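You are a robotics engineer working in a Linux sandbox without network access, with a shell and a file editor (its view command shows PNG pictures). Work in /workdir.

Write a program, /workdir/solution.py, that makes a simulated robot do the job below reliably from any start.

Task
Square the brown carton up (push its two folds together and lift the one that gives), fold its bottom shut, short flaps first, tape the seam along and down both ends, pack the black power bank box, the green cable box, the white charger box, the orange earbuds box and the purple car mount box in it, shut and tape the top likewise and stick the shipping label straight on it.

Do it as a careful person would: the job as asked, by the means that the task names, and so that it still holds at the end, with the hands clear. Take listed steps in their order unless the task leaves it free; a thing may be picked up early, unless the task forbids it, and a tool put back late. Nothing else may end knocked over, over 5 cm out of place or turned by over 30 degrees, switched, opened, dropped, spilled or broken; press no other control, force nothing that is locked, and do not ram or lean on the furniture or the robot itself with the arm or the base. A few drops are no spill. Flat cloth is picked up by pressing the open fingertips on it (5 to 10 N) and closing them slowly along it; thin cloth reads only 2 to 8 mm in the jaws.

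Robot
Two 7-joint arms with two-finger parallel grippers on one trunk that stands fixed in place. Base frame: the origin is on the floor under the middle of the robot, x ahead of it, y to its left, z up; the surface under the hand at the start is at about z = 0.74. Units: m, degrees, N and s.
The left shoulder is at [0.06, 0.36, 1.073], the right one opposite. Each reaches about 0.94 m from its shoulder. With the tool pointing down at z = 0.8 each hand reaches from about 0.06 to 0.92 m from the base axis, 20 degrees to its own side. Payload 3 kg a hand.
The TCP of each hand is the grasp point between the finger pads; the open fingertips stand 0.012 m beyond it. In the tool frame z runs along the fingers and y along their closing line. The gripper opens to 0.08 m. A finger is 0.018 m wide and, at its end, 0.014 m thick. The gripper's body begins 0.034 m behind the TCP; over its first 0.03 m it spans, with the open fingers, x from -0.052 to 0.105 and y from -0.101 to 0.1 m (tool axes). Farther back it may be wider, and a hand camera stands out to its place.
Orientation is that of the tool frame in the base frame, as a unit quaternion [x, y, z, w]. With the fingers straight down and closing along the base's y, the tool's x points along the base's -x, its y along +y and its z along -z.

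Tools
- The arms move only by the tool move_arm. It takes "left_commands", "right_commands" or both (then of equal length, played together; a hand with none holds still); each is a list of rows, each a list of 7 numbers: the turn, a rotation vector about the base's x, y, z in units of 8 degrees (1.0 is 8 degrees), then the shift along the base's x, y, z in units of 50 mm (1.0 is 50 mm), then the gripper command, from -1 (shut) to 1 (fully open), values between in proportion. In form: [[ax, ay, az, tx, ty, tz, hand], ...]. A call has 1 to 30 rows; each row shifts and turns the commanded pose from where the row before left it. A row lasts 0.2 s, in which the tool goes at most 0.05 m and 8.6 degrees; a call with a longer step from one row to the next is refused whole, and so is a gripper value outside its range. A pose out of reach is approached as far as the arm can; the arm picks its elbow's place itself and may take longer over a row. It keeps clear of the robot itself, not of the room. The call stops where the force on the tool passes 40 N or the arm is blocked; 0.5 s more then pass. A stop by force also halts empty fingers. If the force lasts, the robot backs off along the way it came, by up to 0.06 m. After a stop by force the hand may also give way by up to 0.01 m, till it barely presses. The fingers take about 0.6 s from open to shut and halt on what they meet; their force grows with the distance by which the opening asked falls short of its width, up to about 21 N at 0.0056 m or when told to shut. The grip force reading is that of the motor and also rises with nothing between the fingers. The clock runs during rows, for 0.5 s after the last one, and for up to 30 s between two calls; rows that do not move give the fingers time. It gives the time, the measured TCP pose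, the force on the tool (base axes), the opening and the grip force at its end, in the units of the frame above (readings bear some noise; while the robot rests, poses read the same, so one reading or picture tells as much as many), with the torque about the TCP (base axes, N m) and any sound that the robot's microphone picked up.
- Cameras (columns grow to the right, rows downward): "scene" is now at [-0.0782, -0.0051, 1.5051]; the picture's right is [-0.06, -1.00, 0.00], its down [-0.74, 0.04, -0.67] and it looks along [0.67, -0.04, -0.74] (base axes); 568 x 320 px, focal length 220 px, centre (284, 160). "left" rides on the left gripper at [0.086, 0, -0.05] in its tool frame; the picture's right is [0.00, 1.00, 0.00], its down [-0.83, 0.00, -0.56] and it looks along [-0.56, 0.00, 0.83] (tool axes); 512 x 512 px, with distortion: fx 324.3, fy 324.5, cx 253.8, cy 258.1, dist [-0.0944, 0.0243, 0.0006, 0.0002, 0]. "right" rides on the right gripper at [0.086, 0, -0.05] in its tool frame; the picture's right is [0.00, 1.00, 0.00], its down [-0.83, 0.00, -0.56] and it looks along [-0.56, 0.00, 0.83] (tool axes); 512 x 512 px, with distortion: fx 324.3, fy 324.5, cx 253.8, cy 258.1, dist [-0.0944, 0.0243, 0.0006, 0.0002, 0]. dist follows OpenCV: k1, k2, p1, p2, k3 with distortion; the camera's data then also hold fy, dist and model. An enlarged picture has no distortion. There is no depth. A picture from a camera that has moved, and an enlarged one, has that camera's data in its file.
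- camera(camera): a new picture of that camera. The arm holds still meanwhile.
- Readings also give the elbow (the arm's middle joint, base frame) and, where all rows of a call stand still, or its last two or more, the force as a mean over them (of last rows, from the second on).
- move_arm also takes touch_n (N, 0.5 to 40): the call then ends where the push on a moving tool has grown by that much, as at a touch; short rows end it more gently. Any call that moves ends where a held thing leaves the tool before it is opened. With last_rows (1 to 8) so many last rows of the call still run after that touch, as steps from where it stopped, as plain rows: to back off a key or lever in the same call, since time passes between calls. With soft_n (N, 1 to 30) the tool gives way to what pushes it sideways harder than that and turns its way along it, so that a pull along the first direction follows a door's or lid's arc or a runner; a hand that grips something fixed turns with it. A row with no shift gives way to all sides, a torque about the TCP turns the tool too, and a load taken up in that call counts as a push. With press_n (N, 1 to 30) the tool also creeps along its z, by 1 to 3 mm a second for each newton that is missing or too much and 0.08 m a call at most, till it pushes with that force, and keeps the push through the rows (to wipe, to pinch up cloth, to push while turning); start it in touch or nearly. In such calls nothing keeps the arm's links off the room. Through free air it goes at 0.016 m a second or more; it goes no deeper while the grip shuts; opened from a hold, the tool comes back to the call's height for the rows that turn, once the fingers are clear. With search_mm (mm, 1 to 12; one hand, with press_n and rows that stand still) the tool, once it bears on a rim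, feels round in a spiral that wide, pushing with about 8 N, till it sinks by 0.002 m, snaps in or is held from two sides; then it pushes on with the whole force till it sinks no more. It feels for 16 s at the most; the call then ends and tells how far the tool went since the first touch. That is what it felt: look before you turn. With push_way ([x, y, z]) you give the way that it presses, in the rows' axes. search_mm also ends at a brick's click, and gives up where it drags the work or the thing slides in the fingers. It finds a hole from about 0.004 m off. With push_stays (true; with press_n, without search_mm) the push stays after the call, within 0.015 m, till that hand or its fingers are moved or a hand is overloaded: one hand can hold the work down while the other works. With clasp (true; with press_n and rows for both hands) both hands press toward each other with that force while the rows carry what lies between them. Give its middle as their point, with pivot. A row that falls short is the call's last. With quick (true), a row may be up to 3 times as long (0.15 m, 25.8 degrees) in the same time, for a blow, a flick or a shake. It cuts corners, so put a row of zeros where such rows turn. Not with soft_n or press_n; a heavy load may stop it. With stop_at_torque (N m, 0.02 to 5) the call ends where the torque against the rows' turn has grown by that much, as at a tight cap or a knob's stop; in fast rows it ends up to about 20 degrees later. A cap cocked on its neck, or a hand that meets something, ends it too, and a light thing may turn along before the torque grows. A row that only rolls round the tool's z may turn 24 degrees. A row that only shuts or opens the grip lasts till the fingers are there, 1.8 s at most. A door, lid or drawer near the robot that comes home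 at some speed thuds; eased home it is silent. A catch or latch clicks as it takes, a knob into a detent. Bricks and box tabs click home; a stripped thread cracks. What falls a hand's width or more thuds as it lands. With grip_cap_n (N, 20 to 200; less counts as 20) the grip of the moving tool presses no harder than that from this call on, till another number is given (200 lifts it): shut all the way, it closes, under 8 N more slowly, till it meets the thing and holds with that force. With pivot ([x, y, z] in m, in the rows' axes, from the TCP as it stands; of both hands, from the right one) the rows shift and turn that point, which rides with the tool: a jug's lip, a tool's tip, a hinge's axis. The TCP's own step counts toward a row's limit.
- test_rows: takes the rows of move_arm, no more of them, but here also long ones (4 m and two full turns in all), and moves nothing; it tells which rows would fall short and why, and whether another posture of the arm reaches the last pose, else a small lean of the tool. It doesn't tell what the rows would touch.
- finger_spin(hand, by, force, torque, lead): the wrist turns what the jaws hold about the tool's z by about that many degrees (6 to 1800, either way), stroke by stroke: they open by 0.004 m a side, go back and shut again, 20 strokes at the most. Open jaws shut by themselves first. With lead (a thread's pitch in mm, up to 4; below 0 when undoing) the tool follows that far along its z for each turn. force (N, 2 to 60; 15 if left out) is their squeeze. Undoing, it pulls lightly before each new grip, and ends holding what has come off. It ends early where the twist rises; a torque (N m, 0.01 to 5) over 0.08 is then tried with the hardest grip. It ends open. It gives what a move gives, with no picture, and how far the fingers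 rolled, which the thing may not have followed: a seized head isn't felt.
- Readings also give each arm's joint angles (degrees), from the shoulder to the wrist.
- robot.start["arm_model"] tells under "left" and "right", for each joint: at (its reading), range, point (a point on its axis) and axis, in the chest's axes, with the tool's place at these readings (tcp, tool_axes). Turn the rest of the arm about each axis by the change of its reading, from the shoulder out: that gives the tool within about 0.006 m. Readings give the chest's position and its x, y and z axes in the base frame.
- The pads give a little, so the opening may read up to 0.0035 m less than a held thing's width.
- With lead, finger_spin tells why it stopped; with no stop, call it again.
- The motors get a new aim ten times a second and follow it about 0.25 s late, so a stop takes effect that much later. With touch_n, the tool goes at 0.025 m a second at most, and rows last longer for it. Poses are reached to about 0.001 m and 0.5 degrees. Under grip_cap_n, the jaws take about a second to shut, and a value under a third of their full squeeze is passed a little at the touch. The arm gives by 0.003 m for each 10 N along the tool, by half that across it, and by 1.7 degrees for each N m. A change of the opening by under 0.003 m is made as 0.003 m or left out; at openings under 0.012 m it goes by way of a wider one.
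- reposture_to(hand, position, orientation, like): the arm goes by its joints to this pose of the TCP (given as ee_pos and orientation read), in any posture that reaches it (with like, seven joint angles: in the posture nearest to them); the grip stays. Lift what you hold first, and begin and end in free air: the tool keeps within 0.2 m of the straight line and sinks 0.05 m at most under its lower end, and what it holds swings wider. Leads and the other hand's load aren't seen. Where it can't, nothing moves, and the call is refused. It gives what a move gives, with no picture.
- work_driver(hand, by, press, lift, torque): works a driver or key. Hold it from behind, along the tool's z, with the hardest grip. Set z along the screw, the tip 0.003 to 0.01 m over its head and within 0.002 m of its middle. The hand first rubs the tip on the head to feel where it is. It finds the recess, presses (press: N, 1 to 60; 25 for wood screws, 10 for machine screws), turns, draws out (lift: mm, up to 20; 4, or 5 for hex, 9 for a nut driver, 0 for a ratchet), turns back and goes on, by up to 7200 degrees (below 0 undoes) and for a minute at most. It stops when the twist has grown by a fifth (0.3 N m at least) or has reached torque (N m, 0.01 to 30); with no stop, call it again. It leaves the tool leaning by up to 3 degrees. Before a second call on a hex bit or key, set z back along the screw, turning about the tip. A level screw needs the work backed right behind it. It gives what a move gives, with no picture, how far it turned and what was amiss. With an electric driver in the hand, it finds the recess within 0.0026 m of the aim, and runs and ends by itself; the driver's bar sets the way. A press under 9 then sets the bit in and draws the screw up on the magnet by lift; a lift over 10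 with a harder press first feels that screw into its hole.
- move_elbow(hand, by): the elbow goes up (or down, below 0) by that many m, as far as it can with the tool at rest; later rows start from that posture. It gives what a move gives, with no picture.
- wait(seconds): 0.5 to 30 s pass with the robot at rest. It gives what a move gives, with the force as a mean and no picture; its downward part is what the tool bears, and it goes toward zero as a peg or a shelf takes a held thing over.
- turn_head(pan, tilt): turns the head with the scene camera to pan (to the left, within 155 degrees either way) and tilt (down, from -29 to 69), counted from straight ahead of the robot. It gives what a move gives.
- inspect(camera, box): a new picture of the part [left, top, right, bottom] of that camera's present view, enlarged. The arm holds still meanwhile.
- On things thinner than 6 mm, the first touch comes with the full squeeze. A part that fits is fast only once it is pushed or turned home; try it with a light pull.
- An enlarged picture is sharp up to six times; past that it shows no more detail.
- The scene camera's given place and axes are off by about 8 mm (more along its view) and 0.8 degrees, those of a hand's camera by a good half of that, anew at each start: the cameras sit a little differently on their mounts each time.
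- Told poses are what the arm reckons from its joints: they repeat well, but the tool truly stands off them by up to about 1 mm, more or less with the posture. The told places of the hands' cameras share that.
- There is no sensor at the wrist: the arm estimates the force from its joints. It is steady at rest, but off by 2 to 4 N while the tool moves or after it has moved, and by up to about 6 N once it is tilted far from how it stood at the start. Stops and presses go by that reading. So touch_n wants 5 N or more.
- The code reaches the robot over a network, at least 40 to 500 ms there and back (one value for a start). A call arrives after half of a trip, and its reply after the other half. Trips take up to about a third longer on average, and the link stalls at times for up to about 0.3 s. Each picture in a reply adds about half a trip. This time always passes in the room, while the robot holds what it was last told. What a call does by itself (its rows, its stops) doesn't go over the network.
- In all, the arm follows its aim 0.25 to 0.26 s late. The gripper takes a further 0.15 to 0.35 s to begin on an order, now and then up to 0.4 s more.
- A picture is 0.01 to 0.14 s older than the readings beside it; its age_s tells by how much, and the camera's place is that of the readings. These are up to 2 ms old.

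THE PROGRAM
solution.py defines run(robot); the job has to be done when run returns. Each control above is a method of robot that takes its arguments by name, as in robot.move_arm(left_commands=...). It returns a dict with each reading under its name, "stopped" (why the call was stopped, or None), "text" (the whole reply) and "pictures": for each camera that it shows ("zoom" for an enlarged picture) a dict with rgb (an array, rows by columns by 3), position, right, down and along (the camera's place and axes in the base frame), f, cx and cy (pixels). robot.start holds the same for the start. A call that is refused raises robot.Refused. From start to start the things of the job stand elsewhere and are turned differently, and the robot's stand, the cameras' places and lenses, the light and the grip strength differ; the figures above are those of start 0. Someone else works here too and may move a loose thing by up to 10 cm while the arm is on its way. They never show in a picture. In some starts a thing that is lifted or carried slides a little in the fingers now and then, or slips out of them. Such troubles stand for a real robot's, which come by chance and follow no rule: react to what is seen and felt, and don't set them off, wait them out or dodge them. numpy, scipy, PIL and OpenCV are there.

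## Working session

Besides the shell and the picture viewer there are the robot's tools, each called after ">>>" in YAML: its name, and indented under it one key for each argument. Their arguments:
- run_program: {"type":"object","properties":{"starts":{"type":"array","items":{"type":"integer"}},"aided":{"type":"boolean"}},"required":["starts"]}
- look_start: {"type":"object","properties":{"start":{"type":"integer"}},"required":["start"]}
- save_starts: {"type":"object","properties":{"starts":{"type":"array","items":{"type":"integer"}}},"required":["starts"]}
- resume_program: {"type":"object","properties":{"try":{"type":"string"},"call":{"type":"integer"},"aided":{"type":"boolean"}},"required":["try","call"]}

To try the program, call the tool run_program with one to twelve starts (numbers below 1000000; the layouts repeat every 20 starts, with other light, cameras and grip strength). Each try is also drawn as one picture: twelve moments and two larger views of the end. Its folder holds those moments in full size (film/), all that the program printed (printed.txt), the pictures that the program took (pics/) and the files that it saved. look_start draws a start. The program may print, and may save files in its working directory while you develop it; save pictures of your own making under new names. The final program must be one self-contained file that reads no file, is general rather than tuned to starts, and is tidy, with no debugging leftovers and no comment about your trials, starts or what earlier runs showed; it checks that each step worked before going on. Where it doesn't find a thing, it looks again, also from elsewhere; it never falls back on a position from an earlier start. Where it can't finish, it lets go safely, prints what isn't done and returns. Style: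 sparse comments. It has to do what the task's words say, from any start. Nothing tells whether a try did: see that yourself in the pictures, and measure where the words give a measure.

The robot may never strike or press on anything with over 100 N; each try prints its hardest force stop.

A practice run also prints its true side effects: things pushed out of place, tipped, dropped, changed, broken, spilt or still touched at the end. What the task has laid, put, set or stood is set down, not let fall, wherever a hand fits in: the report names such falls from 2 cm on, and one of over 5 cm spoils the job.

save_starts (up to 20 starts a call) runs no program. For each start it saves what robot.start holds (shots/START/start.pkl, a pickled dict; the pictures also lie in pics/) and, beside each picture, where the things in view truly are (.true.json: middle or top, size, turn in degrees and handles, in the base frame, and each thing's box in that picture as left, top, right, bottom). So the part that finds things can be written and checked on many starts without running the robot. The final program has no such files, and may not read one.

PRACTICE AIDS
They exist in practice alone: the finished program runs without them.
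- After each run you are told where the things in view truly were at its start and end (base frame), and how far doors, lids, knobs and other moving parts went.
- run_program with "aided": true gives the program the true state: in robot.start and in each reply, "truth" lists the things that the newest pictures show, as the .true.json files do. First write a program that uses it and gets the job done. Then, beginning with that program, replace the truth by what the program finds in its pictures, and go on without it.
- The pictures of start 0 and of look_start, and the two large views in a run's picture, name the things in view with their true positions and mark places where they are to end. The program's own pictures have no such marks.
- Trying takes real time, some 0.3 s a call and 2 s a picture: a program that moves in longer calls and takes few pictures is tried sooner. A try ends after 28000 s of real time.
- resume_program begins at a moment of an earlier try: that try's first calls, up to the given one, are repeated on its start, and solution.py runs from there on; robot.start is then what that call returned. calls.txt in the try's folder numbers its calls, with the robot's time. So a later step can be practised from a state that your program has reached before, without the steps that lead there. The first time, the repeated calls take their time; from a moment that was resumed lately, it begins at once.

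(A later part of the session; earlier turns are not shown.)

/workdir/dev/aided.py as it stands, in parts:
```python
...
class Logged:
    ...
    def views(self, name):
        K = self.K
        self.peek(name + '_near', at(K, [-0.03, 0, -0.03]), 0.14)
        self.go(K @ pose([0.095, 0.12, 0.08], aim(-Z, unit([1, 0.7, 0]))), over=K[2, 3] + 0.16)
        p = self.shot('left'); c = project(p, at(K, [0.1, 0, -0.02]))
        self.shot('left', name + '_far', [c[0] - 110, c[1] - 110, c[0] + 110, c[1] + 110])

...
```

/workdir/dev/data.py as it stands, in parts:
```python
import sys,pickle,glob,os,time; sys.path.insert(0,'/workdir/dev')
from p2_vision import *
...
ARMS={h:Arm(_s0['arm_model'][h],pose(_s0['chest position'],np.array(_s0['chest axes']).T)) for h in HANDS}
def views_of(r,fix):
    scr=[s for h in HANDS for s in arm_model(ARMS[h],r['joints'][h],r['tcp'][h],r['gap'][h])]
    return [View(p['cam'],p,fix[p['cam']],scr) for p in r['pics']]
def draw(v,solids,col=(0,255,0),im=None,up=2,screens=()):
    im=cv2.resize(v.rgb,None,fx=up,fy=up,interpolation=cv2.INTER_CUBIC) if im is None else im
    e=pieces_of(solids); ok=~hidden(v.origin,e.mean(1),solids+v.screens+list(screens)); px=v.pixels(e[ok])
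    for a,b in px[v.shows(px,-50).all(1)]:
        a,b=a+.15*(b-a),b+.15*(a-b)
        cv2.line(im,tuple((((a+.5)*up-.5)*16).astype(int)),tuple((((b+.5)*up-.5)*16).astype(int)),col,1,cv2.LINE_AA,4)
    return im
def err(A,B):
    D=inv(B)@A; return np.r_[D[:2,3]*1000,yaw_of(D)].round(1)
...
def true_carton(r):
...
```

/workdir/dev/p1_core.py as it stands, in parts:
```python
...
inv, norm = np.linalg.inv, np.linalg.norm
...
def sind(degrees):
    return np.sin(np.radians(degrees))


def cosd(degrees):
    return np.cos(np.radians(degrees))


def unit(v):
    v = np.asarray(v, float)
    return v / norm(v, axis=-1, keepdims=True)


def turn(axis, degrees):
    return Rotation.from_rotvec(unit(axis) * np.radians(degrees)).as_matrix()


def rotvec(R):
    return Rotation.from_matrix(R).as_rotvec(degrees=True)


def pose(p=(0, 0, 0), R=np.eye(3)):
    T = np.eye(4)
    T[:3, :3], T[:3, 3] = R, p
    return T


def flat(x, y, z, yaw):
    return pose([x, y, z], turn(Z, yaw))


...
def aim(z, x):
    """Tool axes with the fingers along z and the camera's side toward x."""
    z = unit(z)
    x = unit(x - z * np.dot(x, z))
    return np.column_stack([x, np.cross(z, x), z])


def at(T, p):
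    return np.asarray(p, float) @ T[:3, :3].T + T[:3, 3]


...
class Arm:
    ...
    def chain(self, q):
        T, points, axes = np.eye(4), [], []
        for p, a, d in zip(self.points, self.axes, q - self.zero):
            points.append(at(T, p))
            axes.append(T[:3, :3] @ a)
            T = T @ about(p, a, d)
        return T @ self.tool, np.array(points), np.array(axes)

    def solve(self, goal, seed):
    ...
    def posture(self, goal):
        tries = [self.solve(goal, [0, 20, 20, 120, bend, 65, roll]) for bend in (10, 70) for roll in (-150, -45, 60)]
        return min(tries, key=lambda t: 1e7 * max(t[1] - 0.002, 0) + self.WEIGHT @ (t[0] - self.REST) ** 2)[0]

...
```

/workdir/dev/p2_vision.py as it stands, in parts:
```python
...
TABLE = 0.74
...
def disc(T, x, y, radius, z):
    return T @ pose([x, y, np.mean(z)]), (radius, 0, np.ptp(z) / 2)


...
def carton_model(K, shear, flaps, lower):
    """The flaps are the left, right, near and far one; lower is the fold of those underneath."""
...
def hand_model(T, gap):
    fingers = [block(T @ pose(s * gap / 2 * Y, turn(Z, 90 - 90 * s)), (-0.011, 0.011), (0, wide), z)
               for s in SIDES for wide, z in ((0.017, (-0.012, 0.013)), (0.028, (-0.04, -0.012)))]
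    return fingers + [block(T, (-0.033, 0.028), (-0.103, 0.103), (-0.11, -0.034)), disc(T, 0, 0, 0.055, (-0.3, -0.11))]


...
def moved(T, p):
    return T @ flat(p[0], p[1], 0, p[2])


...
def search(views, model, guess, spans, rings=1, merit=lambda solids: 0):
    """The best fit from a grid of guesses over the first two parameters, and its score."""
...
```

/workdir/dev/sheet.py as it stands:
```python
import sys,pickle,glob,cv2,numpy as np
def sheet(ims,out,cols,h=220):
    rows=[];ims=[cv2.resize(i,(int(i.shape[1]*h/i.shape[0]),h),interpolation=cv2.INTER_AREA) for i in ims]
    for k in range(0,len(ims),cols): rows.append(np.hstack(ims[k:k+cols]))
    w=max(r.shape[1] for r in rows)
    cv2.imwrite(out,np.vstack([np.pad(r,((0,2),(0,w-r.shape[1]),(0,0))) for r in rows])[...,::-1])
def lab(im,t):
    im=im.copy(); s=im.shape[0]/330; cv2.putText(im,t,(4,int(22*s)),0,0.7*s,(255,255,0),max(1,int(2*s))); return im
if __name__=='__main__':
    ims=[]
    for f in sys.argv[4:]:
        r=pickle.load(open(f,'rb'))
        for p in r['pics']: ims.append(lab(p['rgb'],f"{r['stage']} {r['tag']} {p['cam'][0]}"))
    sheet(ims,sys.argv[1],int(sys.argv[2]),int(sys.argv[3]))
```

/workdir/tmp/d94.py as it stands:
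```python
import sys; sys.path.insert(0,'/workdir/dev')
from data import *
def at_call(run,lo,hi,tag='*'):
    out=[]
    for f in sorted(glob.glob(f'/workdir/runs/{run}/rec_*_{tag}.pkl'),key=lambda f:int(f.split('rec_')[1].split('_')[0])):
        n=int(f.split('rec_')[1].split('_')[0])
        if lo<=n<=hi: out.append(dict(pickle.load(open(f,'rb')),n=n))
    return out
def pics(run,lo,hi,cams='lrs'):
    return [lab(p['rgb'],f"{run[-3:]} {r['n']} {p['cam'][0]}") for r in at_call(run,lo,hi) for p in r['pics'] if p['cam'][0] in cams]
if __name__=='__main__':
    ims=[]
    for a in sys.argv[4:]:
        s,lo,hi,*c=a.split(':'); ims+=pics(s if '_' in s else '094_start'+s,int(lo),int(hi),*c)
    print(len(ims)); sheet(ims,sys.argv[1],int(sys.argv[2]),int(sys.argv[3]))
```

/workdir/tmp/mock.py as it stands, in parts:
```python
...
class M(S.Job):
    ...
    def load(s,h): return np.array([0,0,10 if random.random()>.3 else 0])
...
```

```bash
cd /workdir/tmp; python3 - <<'E'
import sys; sys.path.insert(0,'/workdir/dev')
from data import *
A=ARMS['left']
def edge(K): return at(K,[[-0.1115,y,0.0715] for y in np.linspace(-.073,.073,30)])
def rel(q,K):
    T,p,a=A.chain(np.array(q,float)); e=edge(K)-p[5]; ax=a[5]; fore=unit(p[3]-p[5])
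    d=e@ax; r=norm(e-np.outer(d,ax),axis=1); k=np.argmin(r)
    return np.round([d[k],r[k],e[k]@fore],3), p[3].round(3)
for q,K in (([37,39,5,108,-59,45,-7],flat(.533,-.011,.843,-10.8)),([25,37,14,113,-68,47,-3],flat(.534,.027,.843,-11.2))):
    print(rel(q,K))
def mn(goal,q):
    q=np.array(q,float)
    for _ in range(40):
        T,points,axes=A.chain(q)
        miss=np.r_[goal[:3,3]-T[:3,3],0.2*np.radians(rotvec(goal[:3,:3]@T[:3,:3].T))]
        J=np.vstack([np.cross(axes,T[:3,3]-points).T,0.2*axes.T]); s=J.T@np.linalg.solve(J@J.T+1e-5*np.eye(6),miss)
        q+=np.degrees(s)*min(1,.1/max(abs(s).max(),1e-9))
    return q
def inc(K,roll,z): return K@pose([0.064*sind(roll),0.018,z-0.095],turn(Y,-roll)@turn(X,27)@aim(-Z,Y))
for K,q0s in ((flat(.533,-.011,.843,-10.8),[[28,22,18,102,-30,75,-43],[14,25,33,102,-36,78,-39],[0,28,48,102,-40,78,-39],[-12,30,60,102,-45,78,-39]]),
              (flat(.565,-.03,.843,-10.8),[[21,29,26,93,-35,80,-42],[5,33,45,93,-42,80,-42],[-10,36,60,93,-48,80,-42]]),
              (flat(.484,-.021,.843,-10.6),[[14,21,37,108,-34,77,-36],[22,19,27,109,-30,75,-38]]),
              (flat(.384,-.017,.843,-11),[[17,8,39,123,-25,73,-33],[0,10,55,123,-28,73,-33]])):
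    for q0 in q0s:
        q=h=mn(inc(K,0,.23),q0)
        for r,z in ((0,.15),(0,.08),(11,.065),(22,.05),(22,.034)): q=mn(inc(K,r,z),q)
        print(K[0,3],h.round(),q.round(),*rel(q,K), A.posture(inc(K,0,.23)).round())
E
```

```text
(array([-0.073,  0.049, -0.031]), array([0.266, 0.196, 1.267]))
(array([-0.077,  0.051, -0.031]), array([0.282, 0.234, 1.277]))
0.533 [ 28.  22.  18. 102. -30.  75. -43.] [ 37.  39.   5. 109. -58.  45.  -7.] [-0.068  0.047 -0.03 ] [0.266 0.195 1.266] [ 23.  23.  23. 102. -32.  76. -42.]
0.533 [ 14.  25.  33. 102. -36.  78. -39.] [ 25.  41.  19. 108. -67.  52.  -4.] [-0.072  0.048 -0.028] [0.292 0.225 1.26 ] [ 23.  23.  23. 102. -32.  76. -42.]
0.533 [  4.  29.  47. 101. -42.  81. -36.] [ 15.  44.  31. 107. -74.  58.  -2.] [-0.074  0.05  -0.024] [0.313 0.251 1.249] [ 23.  23.  23. 102. -32.  76. -42.]
0.533 [ -3.  34.  56. 100. -48.  85. -33.] [  8.  48.  39. 107. -79.  63.  -1.] [-0.075  0.05  -0.023] [0.328 0.27  1.238] [ 23.  23.  23. 102. -32.  76. -42.]
0.565 [ 21.  30.  26.  92. -35.  80. -42.] [ 30.  45.  13. 100. -62.  51.  -9.] [-0.066  0.045 -0.026] [0.293 0.204 1.241] [ 25.  29.  21.  92. -33.  79. -43.]
0.565 [  9.  35.  43.  91. -44.  85. -38.] [ 18.  48.  28.  99. -72.  59.  -6.] [-0.069  0.047 -0.023] [0.319 0.237 1.229] [ 25.  29.  21.  92. -33.  79. -43.]
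0.565 [  1.  41.  54.  90. -51.  89. -34.] [  9.  53.  39.  98. -79.  65.  -5.] [-0.071  0.048 -0.021] [0.338 0.261 1.214] [ 25.  29.  21.  92. -33.  79. -43.]
0.484 [ 14.  21.  37. 108. -34.  77. -36.] [ 26.  38.  22. 113. -67.  53.   1.] [-0.077  0.052 -0.029] [0.278 0.222 1.273] [ 24.  19.  25. 108. -30.  75. -38.]
0.484 [ 22.  19.  27. 108. -30.  75. -38.] [ 33.  37.  13. 114. -63.  49.  -1.] [-0.075  0.05  -0.029] [0.262 0.205 1.278] [ 24.  19.  25. 108. -30.  75. -38.]
0.384 [ 17.   9.  39. 123. -25.  72. -32.] [ 30.  31.  23. 126. -66.  52.  11.] [-0.089  0.058 -0.031] [0.241 0.216 1.303] [ 25.   8.  30. 123. -24.  72. -33.]
0.384 [  1.  11.  55. 123. -29.  74. -30.] [ 20.  35.  35. 126. -71.  58.  13.] [-0.091  0.059 -0.031] [0.266 0.236 1.294] [ 25.   8.  30. 123. -24.  72. -33.]
```

```bash
cd /workdir/tmp; python3 - <<'E'
import sys; sys.path.insert(0,'/workdir/dev')
from data import *
A=ARMS['left']
def edge(K): return at(K,[[-0.1115,y,0.0715] for y in np.linspace(-.073,.073,60)])
def rel(q,K):
    T,p,a=A.chain(np.array(q,float)); e=edge(K)-p[5]; ax=a[5]; fore=unit(p[3]-p[5])
    d=e@ax; r=norm(e-np.outer(d,ax),axis=1); k=np.argmin(r)
    return np.round([d[k],r[k]],4)
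def mn(goal,q):
    q=np.array(q,float)
    for _ in range(30):
        T,points,axes=A.chain(q)
        miss=np.r_[goal[:3,3]-T[:3,3],0.2*np.radians(rotvec(goal[:3,:3]@T[:3,:3].T))]
        J=np.vstack([np.cross(axes,T[:3,3]-points).T,0.2*axes.T]); s=J.T@np.linalg.solve(J@J.T+1e-5*np.eye(6),miss)
        q+=np.degrees(s)*min(1,.1/max(abs(s).max(),1e-9))
    return q
def inc(K,roll,z,pitch=27,dx=0): return K@pose([0.064*sind(roll)+dx,0.018,z-0.095],turn(Y,-roll)@turn(X,pitch)@aim(-Z,Y))
for K,q0 in ((flat(.533,-.011,.843,-10.8),[28,22,18,102,-30,75,-43]),(flat(.565,-.03,.843,-10.8),[21,29,26,93,-35,80,-42])):
  for roll,lev,pitch,dx in ((22,0,27,0),(22,.005,27,0),(20,0,27,0),(20,0,27,.002),(20,.004,27,.002),(19,.004,27,.002),(22,0,24,0),(22,0,30,0)):
        q=mn(inc(K,0,.23,pitch),q0); z=lev+.025*cosd(roll)+.028*sind(roll)
        for r,zz in ((0,.15),(0,.08),(11,.065),(roll,.05),(roll,z)): q=mn(inc(K,r,zz,pitch,dx),q)
        print(K[0,3],roll,lev,pitch,dx,rel(q,K))
E
```

```text
0.533 22 0 27 0 [-0.0678  0.0462]
0.533 22 0.005 27 0 [-0.0695  0.0506]
0.533 20 0 27 0 [-0.0691  0.0474]
0.533 20 0 27 0.002 [-0.071   0.0465]
0.533 20 0.004 27 0.002 [-0.0723  0.0499]
0.533 19 0.004 27 0.002 [-0.0733  0.0505]
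0.533 22 0 24 0 [-0.0671  0.047 ]
0.533 22 0 30 0 [-0.0681  0.0449]
0.565 22 0 27 0 [-0.0658  0.0452]
0.565 22 0.005 27 0 [-0.0676  0.0495]
0.565 20 0 27 0 [-0.0674  0.0464]
0.565 20 0 27 0.002 [-0.0689  0.0455]
0.565 20 0.004 27 0.002 [-0.0708  0.0489]
0.565 19 0.004 27 0.002 [-0.0714  0.0496]
0.565 22 0 24 0 [-0.065   0.0461]
0.565 22 0 30 0 [-0.066   0.0436]
```

```bash
cd /workdir/tmp; cat > c94.py <<'E'
from d94 import *
run='094_start149'
def cm(K): return lambda p: carton_model(moved(K,p),p[3],p[4:],0 if K[2,3]>TABLE+.14 else 90)
R=at_call(run,975,980,'see_carton'); print([r['n'] for r in R])
r=R[0]; views=[v for x in R for v in views_of(x,r['fix'])]
K=r['guess']; spans=(0.02,0.02,6,3,12,12,12,12)
print(K[:3,3],r['flaps'])
for vs in (views[:2],views):
  for rings in (1,4):
    p,s=search(vs,cm(K),np.r_[0,0,0,0,r['flaps']],spans,rings); print(len(vs),rings,p,s)
p0,s=search(views[:2],cm(K),np.r_[0,0,0,0,r['flaps']],spans,1)
sheet([draw(v,cm(K)(p),(255,0,0),draw(v,cm(K)(p0))) for v in views],'a.png',3,450)
E
python3 c94.py
```

```text
[977, 979]
[0.4956 0.0663 0.843 ] [np.float64(-39.98123195627929), np.float64(-32.024216832217746), np.float64(0.17140398504510018), np.float64(-0.8663873146609186)]
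2 1 [ -0.0003  -0.0045  -0.0477   0.9759 -47.1345 -40.3781  -2.0414  -1.1269] 0.4686450549339692
2 4 [ -0.0003  -0.0045  -0.0477   0.9759 -47.1345 -40.3781  -2.0414  -1.1269] 0.4686450549339692
3 1 [ -0.0003  -0.0046  -0.0813   0.9898 -47.2423 -39.1535  -2.0394  -0.9806] 0.37724055735148054
3 4 [  0.0863   0.0686   0.1271   0.0131 -31.7601 -19.3011   6.5528  -0.8664] 0.45697431220600354
```

View /workdir/tmp/a.png

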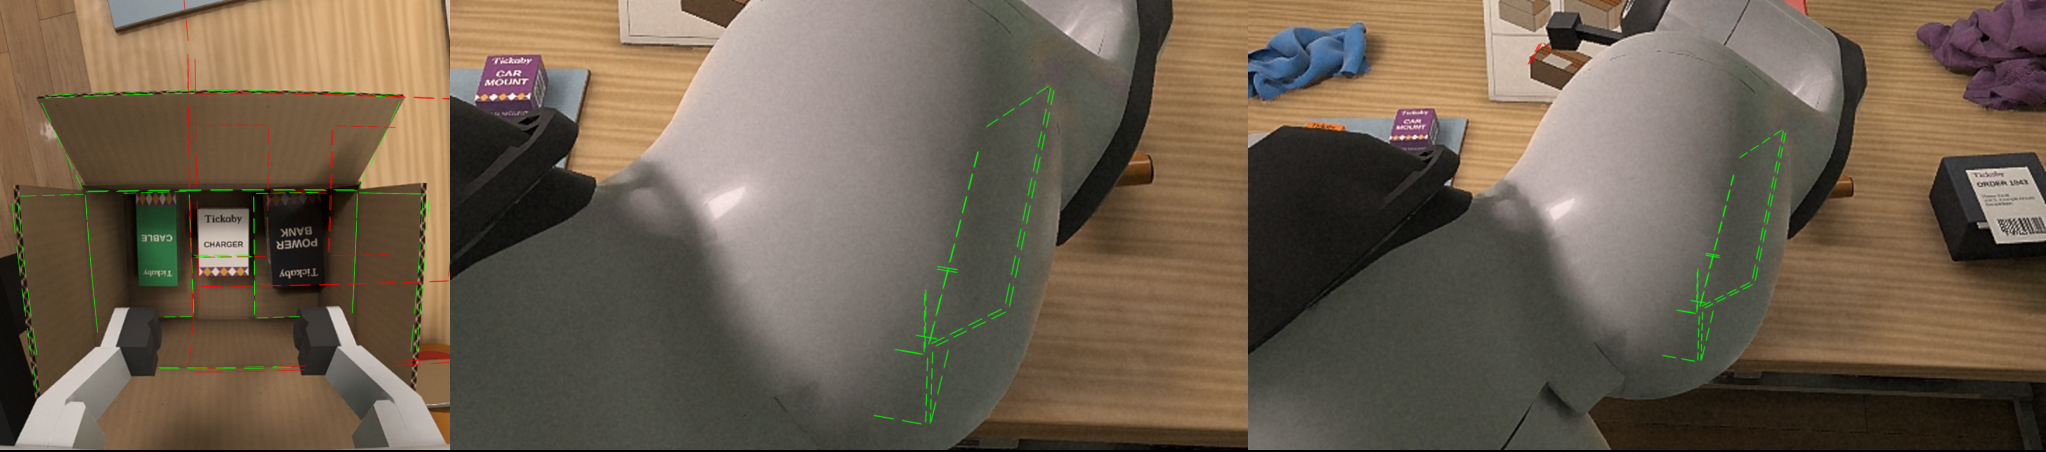

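```bash
cd /workdir/tmp; nproc; cat > c95.py <<'E'
from d94 import *
from multiprocessing import Pool
import data
def cm(K): return lambda p: carton_model(moved(K,p),p[3],p[4:],0 if K[2,3]>TABLE+.14 else 90)
spans=(0.02,0.02,6,3,12,12,12,12)
def thick(arm,joints,T,gap):
    points = arm.chain(joints)[1]
    return hand_model(T, gap) + [disc(pose(p, aim(q - p, [0.3, 0.5, 0.8])), 0, 0, 0.085, (-0.06, round(norm(q - p), 2) + 0.06))
                                 for p, q in ((points[1], points[3]), (points[3], points[5]))]
def one(f):
    r=pickle.load(open(f,'rb'))
    if [p['cam'] for p in r['pics']]!=['left','scene']: return
    K=r['guess']; Kt,_=true_carton(r); out=[]
    vs=views_of(r,r['fix']); old=data.arm_model; data.arm_model=thick; vt=views_of(r,r['fix']); data.arm_model=old
    for v in (vs,vs[:1],vt):
        p,s=search(v,cm(K),np.r_[0,0,0,0,r['flaps']],spans,1)
        out+=[s,*(err(moved(K,p),Kt) if Kt is not None else [np.nan]*3)]
    return out+[r['gap']['left']]
fs=sorted(glob.glob('/workdir/runs/09[34]_start*/rec_*_see_carton.pkl'))
with Pool(4) as P: R=np.array([x for x in P.map(one,fs) if x])
print(len(R))
for k,n in enumerate(('both','left','thick')):
    a=R[:,4*k:4*k+4]; print(n,'share',np.percentile(a[:,0],[0,2,10,50]).round(2),'err',np.nanpercentile(abs(a[:,1:]),[50,90,100],axis=0).T.round(1).tolist())
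E
time python3 c95.py
```

```text
2
206
both share [0.33 0.57 0.62 0.67] err [[2.9, 4.4, 95.5], [0.5, 3.4, 26.1], [0.2, 0.6, 6.4]]
left share [0.32 0.49 0.55 0.64] err [[2.7, 4.4, 95.7], [0.5, 3.0, 53.0], [0.2, 0.5, 0.6]]
thick share [0.33 0.59 0.62 0.67] err [[2.9, 4.4, 95.5], [0.5, 3.4, 26.1], [0.2, 0.6, 6.4]]
real	4m46.641s
user	9m26.390s
sys	0m1.165s
```

```bash
cd /workdir; W=150 dev/lg 094_start149 258 290 | sed 's/  */ /g' | grep -v "park\|repose"; cd tmp; python3 d94.py a.png 4 340 149:268:280 144:258:264 146:208:212 150:249:256:s 145:281:290:s
```

```text
#258 t548 carry:1159 | r [0.771,-0.128,0.985] e[1,0,0] 0d F[-1.0,-1.4,-0.9] g21.8 N31.2 q[-29,53,44,93,85,59,84] 
 !! DRILL drop far 1.0
#259 t550 slip:1855 | r [0.771,-0.128,0.986] e[0,0,0] 0d F[-0.2,0.9,3.8] g50.0 
#260 t552 slip:1856 | r [0.77,-0.128,0.986] e[-1,0,1] 0d F[-0.1,1.0,3.9] g0.0 
 !! take_gun Stuck('drill') 
===== start_over #260 00:17:21
#261 t554 feel:277 | r [0.762,-0.157,0.983] e[0,0,1] 0d F[0.0,1.0,4.4] g0.0 
 carton [0.502,0.062] -8.9 flaps [93,93,92,91] looks 3 err [0,2] 0.1 true [90,90,90,90] 
===== take_gun #267 00:17:50
#269 t573 seize:952 | r [0.535,-0.217,0.848] e[1,0,1] 0d F[-1.2,0.4,0.5] g55.1 q[-5,20,23,129,-21,46,32] 
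 saw tape [0.729,-0.114] 170 s0.71 !! moved 0.185 160
 gun [0.729, -0.114, 0.79] 170 roll -90 0.71 None
#273 t580 seize:952 | r [0.778,-0.122,0.882] e[-1,0,0] 0d F[0.8,-1.5,-0.6] g55.1 q[5,47,18,81,-24,48,42] 
 saw tape [0.731,-0.114] 170 s0.74 err [1,1] 0.2 t90 
 gun [0.731, -0.114, 0.79] 170 roll -90 0.74 ([0.73, -0.115, 0.789], [[0.822, -0.13, 0.772]], 90)
#277 t585 seize:955 | r [0.782,-0.123,0.848] e[0,0,0] 0d F[0.5,0.2,-0.9] g55.1 
 extra {'stopped': "stopped in row 5 (right hand): the force on the tool changed by as much as was asked; the commanded pose now lies on the row's l
#278 t588 feel:277 | r [0.783,-0.122,0.82] e[1,0,21] 1d F[1.6,-0.7,0.7] g55.1 q[6,56,18,72,-22,51,39] 
#279 t589 seize:963 | r [0.78,-0.124,0.876] e[-1,-1,-1] 0d F[-0.1,-0.6,-0.5] g55.1 
#280 t592 seize:952 | r [0.781,-0.123,0.876] e[0,0,0] 1d F[1.5,0.4,-1.6] g45.1 q[6,51,18,72,-19,57,38] 
 saw tape [0.73,-0.114] 170 s0.73 err [0,1] 0.2 t90 
 gun [0.73, -0.114, 0.79] 170 roll -90 0.73 ([0.73, -0.115, 0.789], [[0.822, -0.13, 0.772]], 90)
#283 t595 seize:955 | r [0.781,-0.123,0.848] e[0,0,0] 0d F[-1.8,0.3,1.2] g45.1 
 extra {'stopped': "stopped in row 5 (right hand): the force on the tool changed by as much as was asked; the commanded pose now lies on the row's l
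#284 t597 feel:277 | r [0.782,-0.123,0.82] e[0,0,21] 0d F[0.0,2.3,1.5] g45.1 q[6,56,18,72,-21,52,38] 
#285 t599 seize:963 | r [0.78,-0.123,0.876] e[-1,0,-1] 0d F[-0.3,-0.5,0.6] g45.1 
#286 t601 seize:952 | r [0.781,-0.123,0.875] e[-1,0,-1] 0d F[-1.1,0.6,1.4] g39.2 q[6,51,18,73,-19,56,38] 
 saw tape [0.728,-0.114] 170 s0.73 err [-1,1] 0.4 t90 
 gun [0.728, -0.114, 0.792] 170 roll -90 0.73 ([0.729, -0.115, 0.789], [[0.821, -0.13, 0.772]], 90)
#289 t604 seize:955 | r [0.779,-0.122,0.852] e[0,0,1] 0d F[0.4,-0.7,-0.6] g39.2 
 extra {'stopped': "stopped in row 5 (right hand): the force on the tool changed by as much as was asked; the commanded pose now lies on the row's l
#290 t607 feel:277 | r [0.779,-0.122,0.821] e[1,0,20] 1d F[2.0,-2.4,1.2] g39.2 q[5,56,18,74,-21,50,38] 
19
```

View /workdir/tmp/a.png

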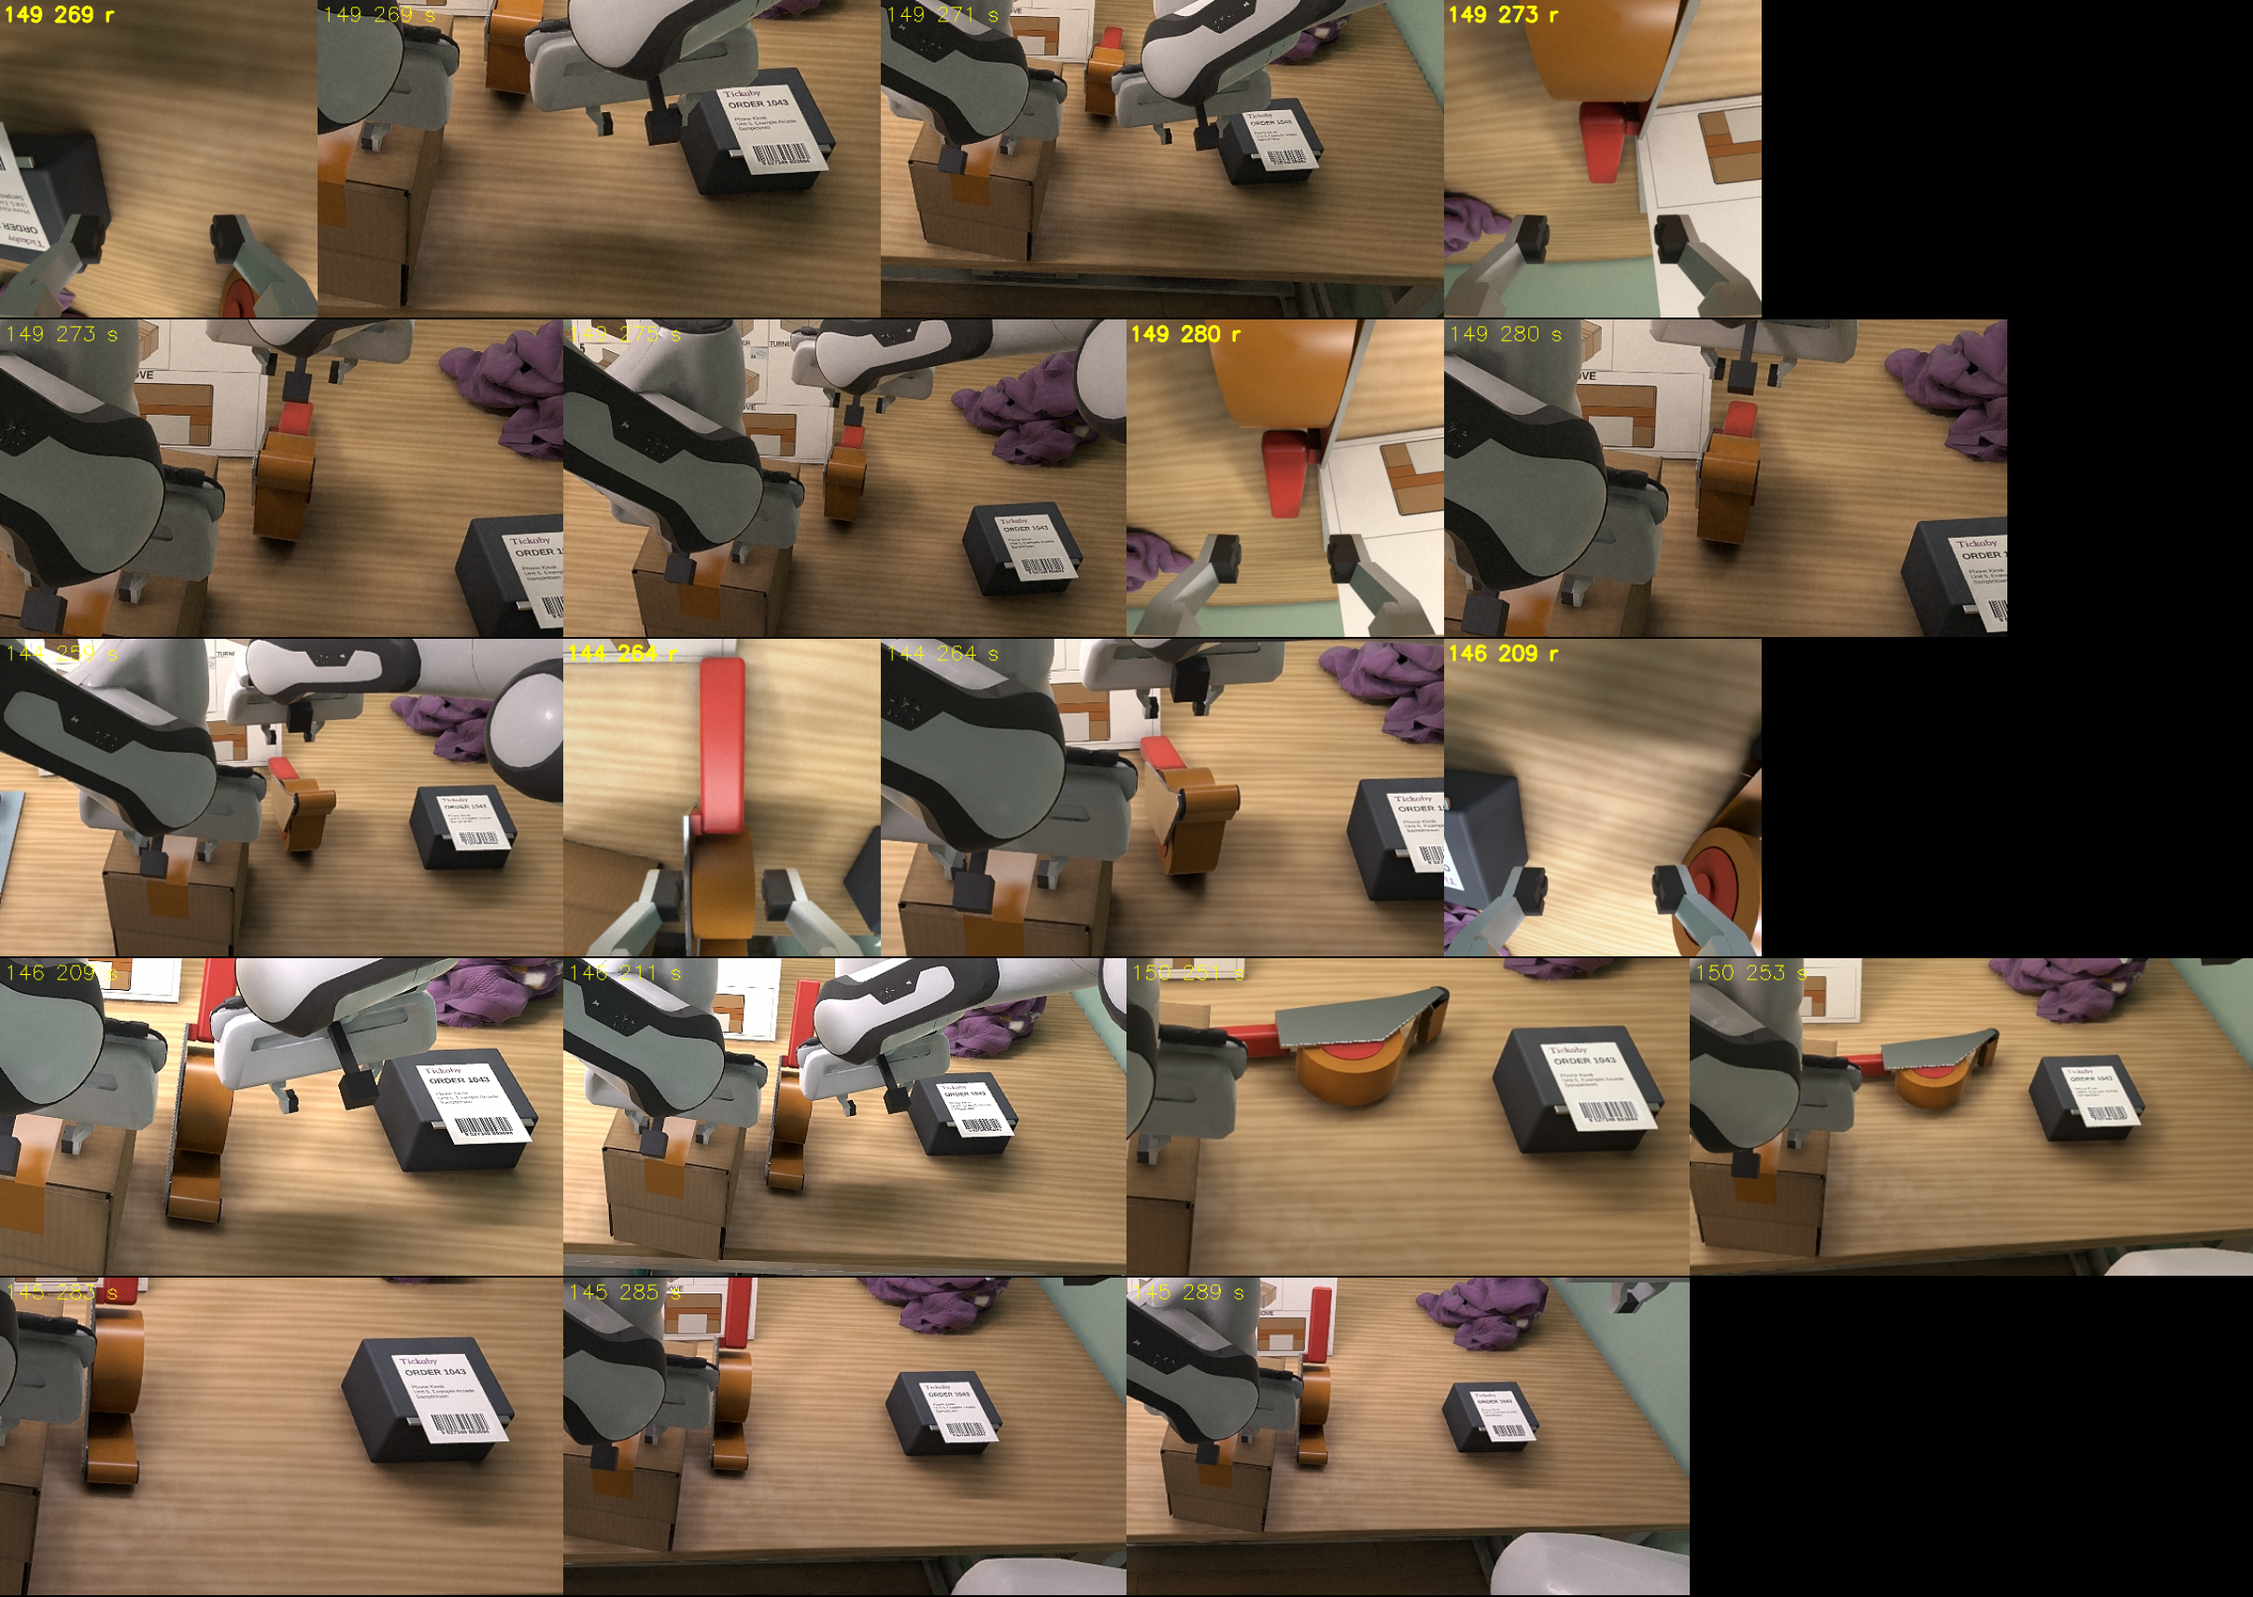

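```bash
cd /workdir; W=130 dev/lg 094_start142 281 330 | sed 's/  */ /g' | grep -v "park\|repose\|saw"; echo; W=130 dev/lg 094_start148 322 860 "gun \[|right_gun|!!" | sed 's/  */ /g' | awk '!s[substr($0,1,22)]++' | head -50
```

```text
#281 t495 feel:277 | r [0.594,-0.155,0.761] e[1,0,0] 0d F[1.6,0.0,1.6] g55.0 
 still tape [0.67,-0.097] 47 s0.61 err [0,1] 0.1 t176 !! no
#284 t497 seize:963 | r [0.593,-0.155,0.84] e[0,-1,0] 0d F[0.3,-0.1,2.2] g55.0 
#285 t500 seize:952 | r [0.593,-0.155,0.839] e[0,0,0] 0d F[1.2,0.6,0.6] g55.0 q[1,25,19,125,-16,28,-15] 
 gun [0.669, -0.098, 0.769] 47 roll 180 0.62 ([0.67, -0.098, 0.768], [[0.594, -0.154, 0.762]], 177)
#289 t503 seize:955 | r [0.592,-0.156,0.813] e[0,0,1] 0d F[-0.2,-1.0,1.9] g55.0 
#290 t506 feel:277 | r [0.593,-0.156,0.762] e[1,0,0] 0d F[1.2,-0.2,2.2] g55.0 
#291 t508 seize:959 | r [0.593,-0.156,0.762] e[1,0,0] 0d F[1.3,-0.2,2.2] g22.0 N20.7 
===== right_gun #291 00:17:53
#292 t510 right_gun:1194 | r [0.554,-0.188,0.771] e[1,0,0] 0d F[0.5,-0.1,-0.7] g22.0 
 extra {'stopped': 'stopped in row 27 (right hand): the arm was blocked (hand on something outside); the commanded pose is now t
#293 t516 right_gun:1199 | r [0.554,-0.19,0.873] e[1,-1,3] 4d F[0.9,-1.6,-4.8] g22.2 q[-37,49,35,115,57,82,-58] 
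#294 t519 right_gun:1201 | r [0.555,-0.19,0.874] e[1,0,1] 1d F[0.3,-1.1,-0.1] g69.6 
 extra {'stopped': "stopped in row 3 (right hand): the force on the tool changed by as much as was asked; the commanded pose now
#295 t521 feel:277 | r [0.557,-0.206,0.875] e[-11,42,5] 1d F[-0.7,-1.0,-0.6] g69.5 q[-38,49,34,113,56,84,-58] 
 gun [0.564, -0.152, 0.79] 38 roll -90 0.75 ([0.562, -0.153, 0.789], [[0.488, -0.211, 0.772]], 90)
#301 t534 seize:952 | r [0.526,-0.181,0.865] e[0,0,-1] 0d F[-0.6,-0.1,1.4] g55.4 q[12,12,16,145,55,3,-67] 
 gun [0.563, -0.152, 0.79] 39 roll -90 0.7 ([0.562, -0.153, 0.789], [[0.488, -0.211, 0.772]], 90)
#304 t536 seize:955 | r [0.526,-0.182,0.839] e[0,0,1] 1d F[1.5,-1.3,-1.9] g55.4 
 extra {'stopped': "stopped in row 3 (right hand): the force on the tool changed by as much as was asked; the commanded pose now
#305 t538 feel:277 | r [0.526,-0.182,0.822] e[0,0,34] 0d F[0.6,-0.3,2.1] g55.6 q[-10,24,37,144,50,-8,-68] 
#306 t539 seize:963 | r [0.526,-0.182,0.866] e[0,0,0] 0d F[0.7,-0.1,0.0] g55.4 
#307 t542 seize:952 | r [0.526,-0.182,0.866] e[0,0,0] 0d F[0.9,-1.5,-0.1] g44.5 q[-1,13,28,146,49,1,-63] 
 gun [0.564, -0.152, 0.79] 39 roll -90 0.7 ([0.563, -0.153, 0.789], [[0.489, -0.211, 0.772]], 90)
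#310 t544 seize:955 | r [0.527,-0.182,0.839] e[1,0,0] 0d F[0.3,1.3,0.6] g44.5 
 extra {'stopped': "stopped in row 3 (right hand): the force on the tool changed by as much as was asked; the commanded pose now
#311 t546 feel:277 | r [0.528,-0.182,0.822] e[1,0,34] 1d F[0.1,-0.1,2.0] g44.8 q[-7,23,34,143,52,-7,-69] 
#312 t547 seize:963 | r [0.526,-0.181,0.866] e[-1,1,0] 1d F[0.6,1.6,-0.5] g44.5 
#313 t549 seize:952 | r [0.525,-0.181,0.866] e[-1,1,0] 1d F[0.8,2.0,-0.2] g38.5 q[3,12,24,146,50,2,-64] 
 gun [0.564, -0.151, 0.79] 39 roll -90 0.7 ([0.563, -0.153, 0.789], [[0.489, -0.21, 0.772]], 90)
#316 t551 seize:955 | r [0.528,-0.182,0.838] e[0,0,0] 0d F[-0.4,-0.6,-0.8] g38.5 
 extra {'stopped': "stopped in row 3 (right hand): the force on the tool changed by as much as was asked; the commanded pose now
#317 t553 feel:277 | r [0.529,-0.182,0.822] e[1,0,35] 1d F[0.2,-0.8,0.3] g38.3 q[-7,23,35,142,57,-8,-74] 
#318 t554 seize:963 | r [0.527,-0.181,0.865] e[-1,0,-1] 1d F[-0.7,-0.9,-0.9] g38.5 
#319 t556 seize:952 | r [0.527,-0.182,0.865] e[-1,0,-1] 1d F[-0.1,-1.6,-1.3] g38.5 q[4,13,23,145,52,3,-66] 
 gun [0.563, -0.151, 0.79] 39 roll -90 0.7 ([0.563, -0.152, 0.789], [[0.49, -0.21, 0.772]], 90)
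#322 t558 seize:955 | r [0.526,-0.181,0.84] e[0,0,1] 0d F[-0.1,1.0,0.0] g38.5 
 extra {'stopped': "stopped in row 3 (right hand): the force on the tool changed by as much as was asked; the commanded pose now
#323 t560 feel:277 | r [0.527,-0.181,0.822] e[0,0,34] 0d F[0.3,1.2,3.8] g38.5 q[-2,22,29,142,56,-4,-72] 
#324 t561 seize:963 | r [0.526,-0.182,0.866] e[-1,-1,0] 0d F[-0.6,0.1,0.5] g38.5 
#325 t563 seize:952 | r [0.526,-0.182,0.866] e[-1,-1,0] 0d F[-0.2,2.1,2.0] g38.5 q[8,12,19,146,52,3,-65] 
 gun [0.564, -0.151, 0.79] 39 roll -90 0.72 ([0.563, -0.152, 0.789], [[0.49, -0.21, 0.772]], 90)
#328 t565 seize:955 | r [0.527,-0.181,0.838] e[0,0,0] 0d F[0.3,-2.5,-2.2] g38.5 
 extra {'stopped': "stopped in row 3 (right hand): the force on the tool changed by as much as was asked; the commanded pose now
#329 t567 feel:277 | r [0.528,-0.181,0.822] e[1,1,33] 0d F[-0.7,-2.0,1.0] g38.5 q[-3,22,30,143,55,-5,-72] 
#330 t568 seize:963 | r [0.526,-0.181,0.867] e[0,0,0] 0d F[-0.6,-2.5,-1.1] g38.5 

 !! DRILL drop far 0.4
 !! take_gun Stuck('drill') 
 saw tape [0.712,-0.548] 1 s0.56 !! moved 0.233 10
 gun [0.712, -0.548, 0.769] 1 roll 0 0.56 None
 gun [0.679, -0.111, 0.769] -129 roll 0 0.81 None
 gun [0.68, -0.11, 0.769] -129 roll 0 0.82 ([0.68, -0.111, 0.769], [[0.726, -0.028, 0.769]], 0)
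===== right_gun #359 00:25:06
#360 t697 right_gun:1194 | r [0.657,-0.307,0.788] e[0,-1,1] 0d F[1.5,0.0,0.9] g21.8 
#361 t699 right_gun:1201 | r [0.657,-0.307,0.788] e[0,-1,1] 0d F[1.3,-0.2,2.3] g70.0 
 gun [0.592, -0.342, 0.777] -159 roll 0 0.69 ([0.598, -0.344, 0.769], [[0.679, -0.294, 0.769]], 0)
 gun [0.599, -0.343, 0.769] -158 roll 0 0.81 ([0.598, -0.344, 0.769], [[0.679, -0.294, 0.769]], 0)
===== right_gun #377 00:26:31
#378 t734 right_gun:1194 | r [0.633,-0.315,0.777] e[-1,0,0] 1d F[0.9,0.8,-4.0] g22.1 
#379 t737 right_gun:1201 | r [0.634,-0.316,0.777] e[0,-1,0] 0d F[1.5,-0.2,-0.4] g70.3 
 gun [0.59, -0.343, 0.777] -162 roll 0 0.69 ([0.596, -0.346, 0.769], [[0.679, -0.298, 0.769]], 0)
 gun [0.597, -0.344, 0.769] -161 roll 0 0.8 ([0.596, -0.346, 0.769], [[0.679, -0.298, 0.769]], 0)
===== right_gun #394 00:27:43
#395 t770 right_gun:1194 | r [0.635,-0.317,0.777] e[1,0,0] 1d F[0.0,1.5,-6.3] g22.1 
#396 t772 right_gun:1201 | r [0.635,-0.317,0.777] e[1,0,0] 0d F[1.7,1.8,-0.6] g70.0 
 gun [0.592, -0.343, 0.777] -163 roll 0 0.69 ([0.598, -0.346, 0.769], [[0.682, -0.3, 0.769]], 0)
 gun [0.599, -0.344, 0.769] -162 roll 0 0.8 ([0.598, -0.346, 0.769], [[0.682, -0.3, 0.769]], 0)
===== right_gun #411 00:28:49
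#412 t807 right_gun:1194 | r [0.635,-0.318,0.777] e[0,-1,0] 0d F[-0.1,-0.4,-6.6] g21.8 
#413 t810 right_gun:1201 | r [0.635,-0.318,0.778] e[1,0,0] 0d F[-0.3,-0.6,-1.6] g70.3 
 gun [0.593, -0.343, 0.769] -160 roll 0 0.79 ([0.592, -0.344, 0.769], [[0.674, -0.296, 0.769]], 0)
===== right_gun #429 00:29:54
#430 t844 right_gun:1194 | r [0.634,-0.316,0.777] e[0,0,0] 0d F[-1.5,-0.4,-3.7] g22.1 
#431 t847 right_gun:1201 | r [0.635,-0.316,0.777] e[1,0,0] 0d F[-1.3,-0.2,0.6] g70.0 
 gun [0.591, -0.341, 0.777] -159 roll 0 0.69 ([0.598, -0.344, 0.769], [[0.678, -0.293, 0.769]], 0)
 !! take_gun Stuck('the tape gun cannot be picked up') 
 gun [0.599, -0.342, 0.769] -158 roll 0 0.8 ([0.598, -0.344, 0.769], [[0.678, -0.293, 0.769]], 0)
===== right_gun #453 00:31:04
#454 t890 right_gun:1194 | r [0.634,-0.315,0.777] e[0,0,0] 1d F[0.0,-0.5,-2.9] g22.1 
#455 t892 right_gun:1201 | r [0.633,-0.315,0.777] e[-1,0,0] 1d F[0.8,-1.3,1.8] g70.3 
===== right_gun #470 00:31:58
#471 t926 right_gun:1194 | r [0.634,-0.314,0.777] e[0,0,0] 1d F[-0.4,-0.4,-6.6] g22.1 
#472 t928 right_gun:1201 | r [0.634,-0.314,0.777] e[1,0,0] 0d F[0.2,-0.5,-1.0] g69.6 
 gun [0.595, -0.343, 0.769] -157 roll 0 0.81 ([0.596, -0.344, 0.769], [[0.675, -0.291, 0.769]], 0)
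 gun [0.597, -0.342, 0.769] -157 roll 0 0.81 ([0.596, -0.344, 0.769], [[0.675, -0.291, 0.769]], 0)
===== right_gun #487 00:32:49
#488 t962 right_gun:1194 | r [0.633,-0.314,0.777] e[0,0,0] 0d F[-0.6,1.8,-5.4] g22.1 
#489 t964 right_gun:1201 | r [0.633,-0.314,0.777] e[0,0,0] 0d F[0.5,2.2,-1.0] g70.3 
 gun [0.589, -0.342, 0.777] -158 roll 0 0.68 ([0.595, -0.345, 0.769], [[0.675, -0.293, 0.769]], 0)
 gun [0.596, -0.343, 0.769] -157 roll 0 0.81 ([0.595, -0.345, 0.769], [[0.675, -0.293, 0.769]], 0)
===== right_gun #505 00:33:59
#506 t999 right_gun:1194 | r [0.633,-0.314,0.777] e[0,0,0] 0d F[0.3,0.7,-5.3] g22.1 
#507 t1002 right_gun:1201 | r [0.634,-0.314,0.777] e[0,0,0] 0d F[0.0,1.5,-0.4] g70.3 
===== right_gun #522 00:35:14
#523 t1035 right_gun:1194 | r [0.635,-0.316,0.777] e[1,0,0] 1d F[1.4,-0.1,-3.2] g22.1 
#524 t1038 right_gun:1201 | r [0.634,-0.316,0.777] e[0,0,0] 0d F[1.8,-0.3,1.2] g70.0 
```

```bash
cd /workdir; W=130 dev/lg 094_start140 1150 1172 | sed 's/  */ /g' | grep -v "park\|repose\|tour"; echo; W=130 dev/lg 094_start150 492 503 | sed 's/  */ /g' | grep -v "park\|repose\|tour";  cd tmp; python3 d94.py a.png 5 300 140:977:978:l 140:1069:1070:l 140:1110:1112:l 140:1245:1246:l 150:380:381:l 150:428:432:l 150:508:512:l 142:546:547:l
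```

```text
#1154 t2108 sort_out:1449 | l [0.574,0.293,0.799] e[0,1,0] 0d F[0.4,3.7,1.2] g0.0 q[6,24,1,133,-1,23,-82] 
#1155 t2110 bear:282 | l [0.575,0.292,0.784] e[0,0,0] 0d F[0.8,-1.4,-0.2] g0.0 
#1156 t2111 bear:288 | l [0.575,0.292,0.784] e[1,0,2] 0d F[-0.9,-1.3,3.7] g0.0 
#1157 t2112 bear:288 | l [0.575,0.292,0.784] e[1,0,3] 0d F[-2.1,-1.1,6.7] g0.0 
 extra {'stopped': 'stopped in row 5 (left hand): the force on the tool passed its limit at 40 N (the readings are from after th
#1158 t2114 sort_out:1451 | l [0.575,0.317,0.784] e[-1,-44,3] 0d F[-1.0,-1.1,-0.6] g9.9 q[3,26,1,133,-1,21,-84] 
 !! sort_out Stuck('stopped in row 5 (left hand): the force on the tool passed its limit at 40 N (the readings are from after th
===== sort_out green cable box #1158 01:01:03
#1159 t2116 scan:806 | l [0.576,0.317,0.999] e[1,0,-1] 0d F[0.2,-0.7,0.8] g0.0 
#1169 t2145 sort_out:1449 | l [0.577,0.302,0.798] e[0,1,-1] 0d F[0.3,0.7,-0.5] g0.0 q[-3,25,8,132,-8,23,-78] 
#1170 t2146 bear:282 | l [0.577,0.301,0.784] e[0,0,0] 0d F[-1.1,-0.6,0.5] g0.0 
#1171 t2148 bear:288 | l [0.577,0.301,0.784] e[0,0,2] 0d F[-3.0,-0.4,5.1] g0.0 
 extra {'stopped': 'stopped in row 5 (left hand): the force on the tool passed its limit at 40 N (the readings are from after th
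#1172 t2149 sort_out:1451 | l [0.576,0.325,0.784] e[1,-36,2] 0d F[1.1,0.0,1.9] g0.0 q[-5,27,7,132,-9,21,-80] 
 !! sort_out Stuck('stopped in row 5 (left hand): the force on the tool passed its limit at 40 N (the readings are from after th

#492 t997 seize:963 | l [0.506,0.285,0.85] e[0,1,0] 0d F[-0.2,1.7,0.9] g55.5 
===== sort_out green cable box #492 00:30:44
#493 t999 scan:806 | l [0.506,0.285,0.998] e[0,0,-2] 0d F[-1.4,0.4,-1.6] g55.5 
 extra {'stopped': 'stopped in row 23 (left hand): the force on the tool passed its limit at 40 N (the readings are from after t
#503 t1026 sort_out:1449 | l [0.507,0.284,0.807] e[1,0,8] 0d F[-3.0,0.4,5.0] g10.0 q[11,16,-1,146,2,18,-82] 
 !! sort_out Stuck('stopped in row 23 (left hand): the force on the tool passed its limit at 40 N (the readings are from after t
7
```

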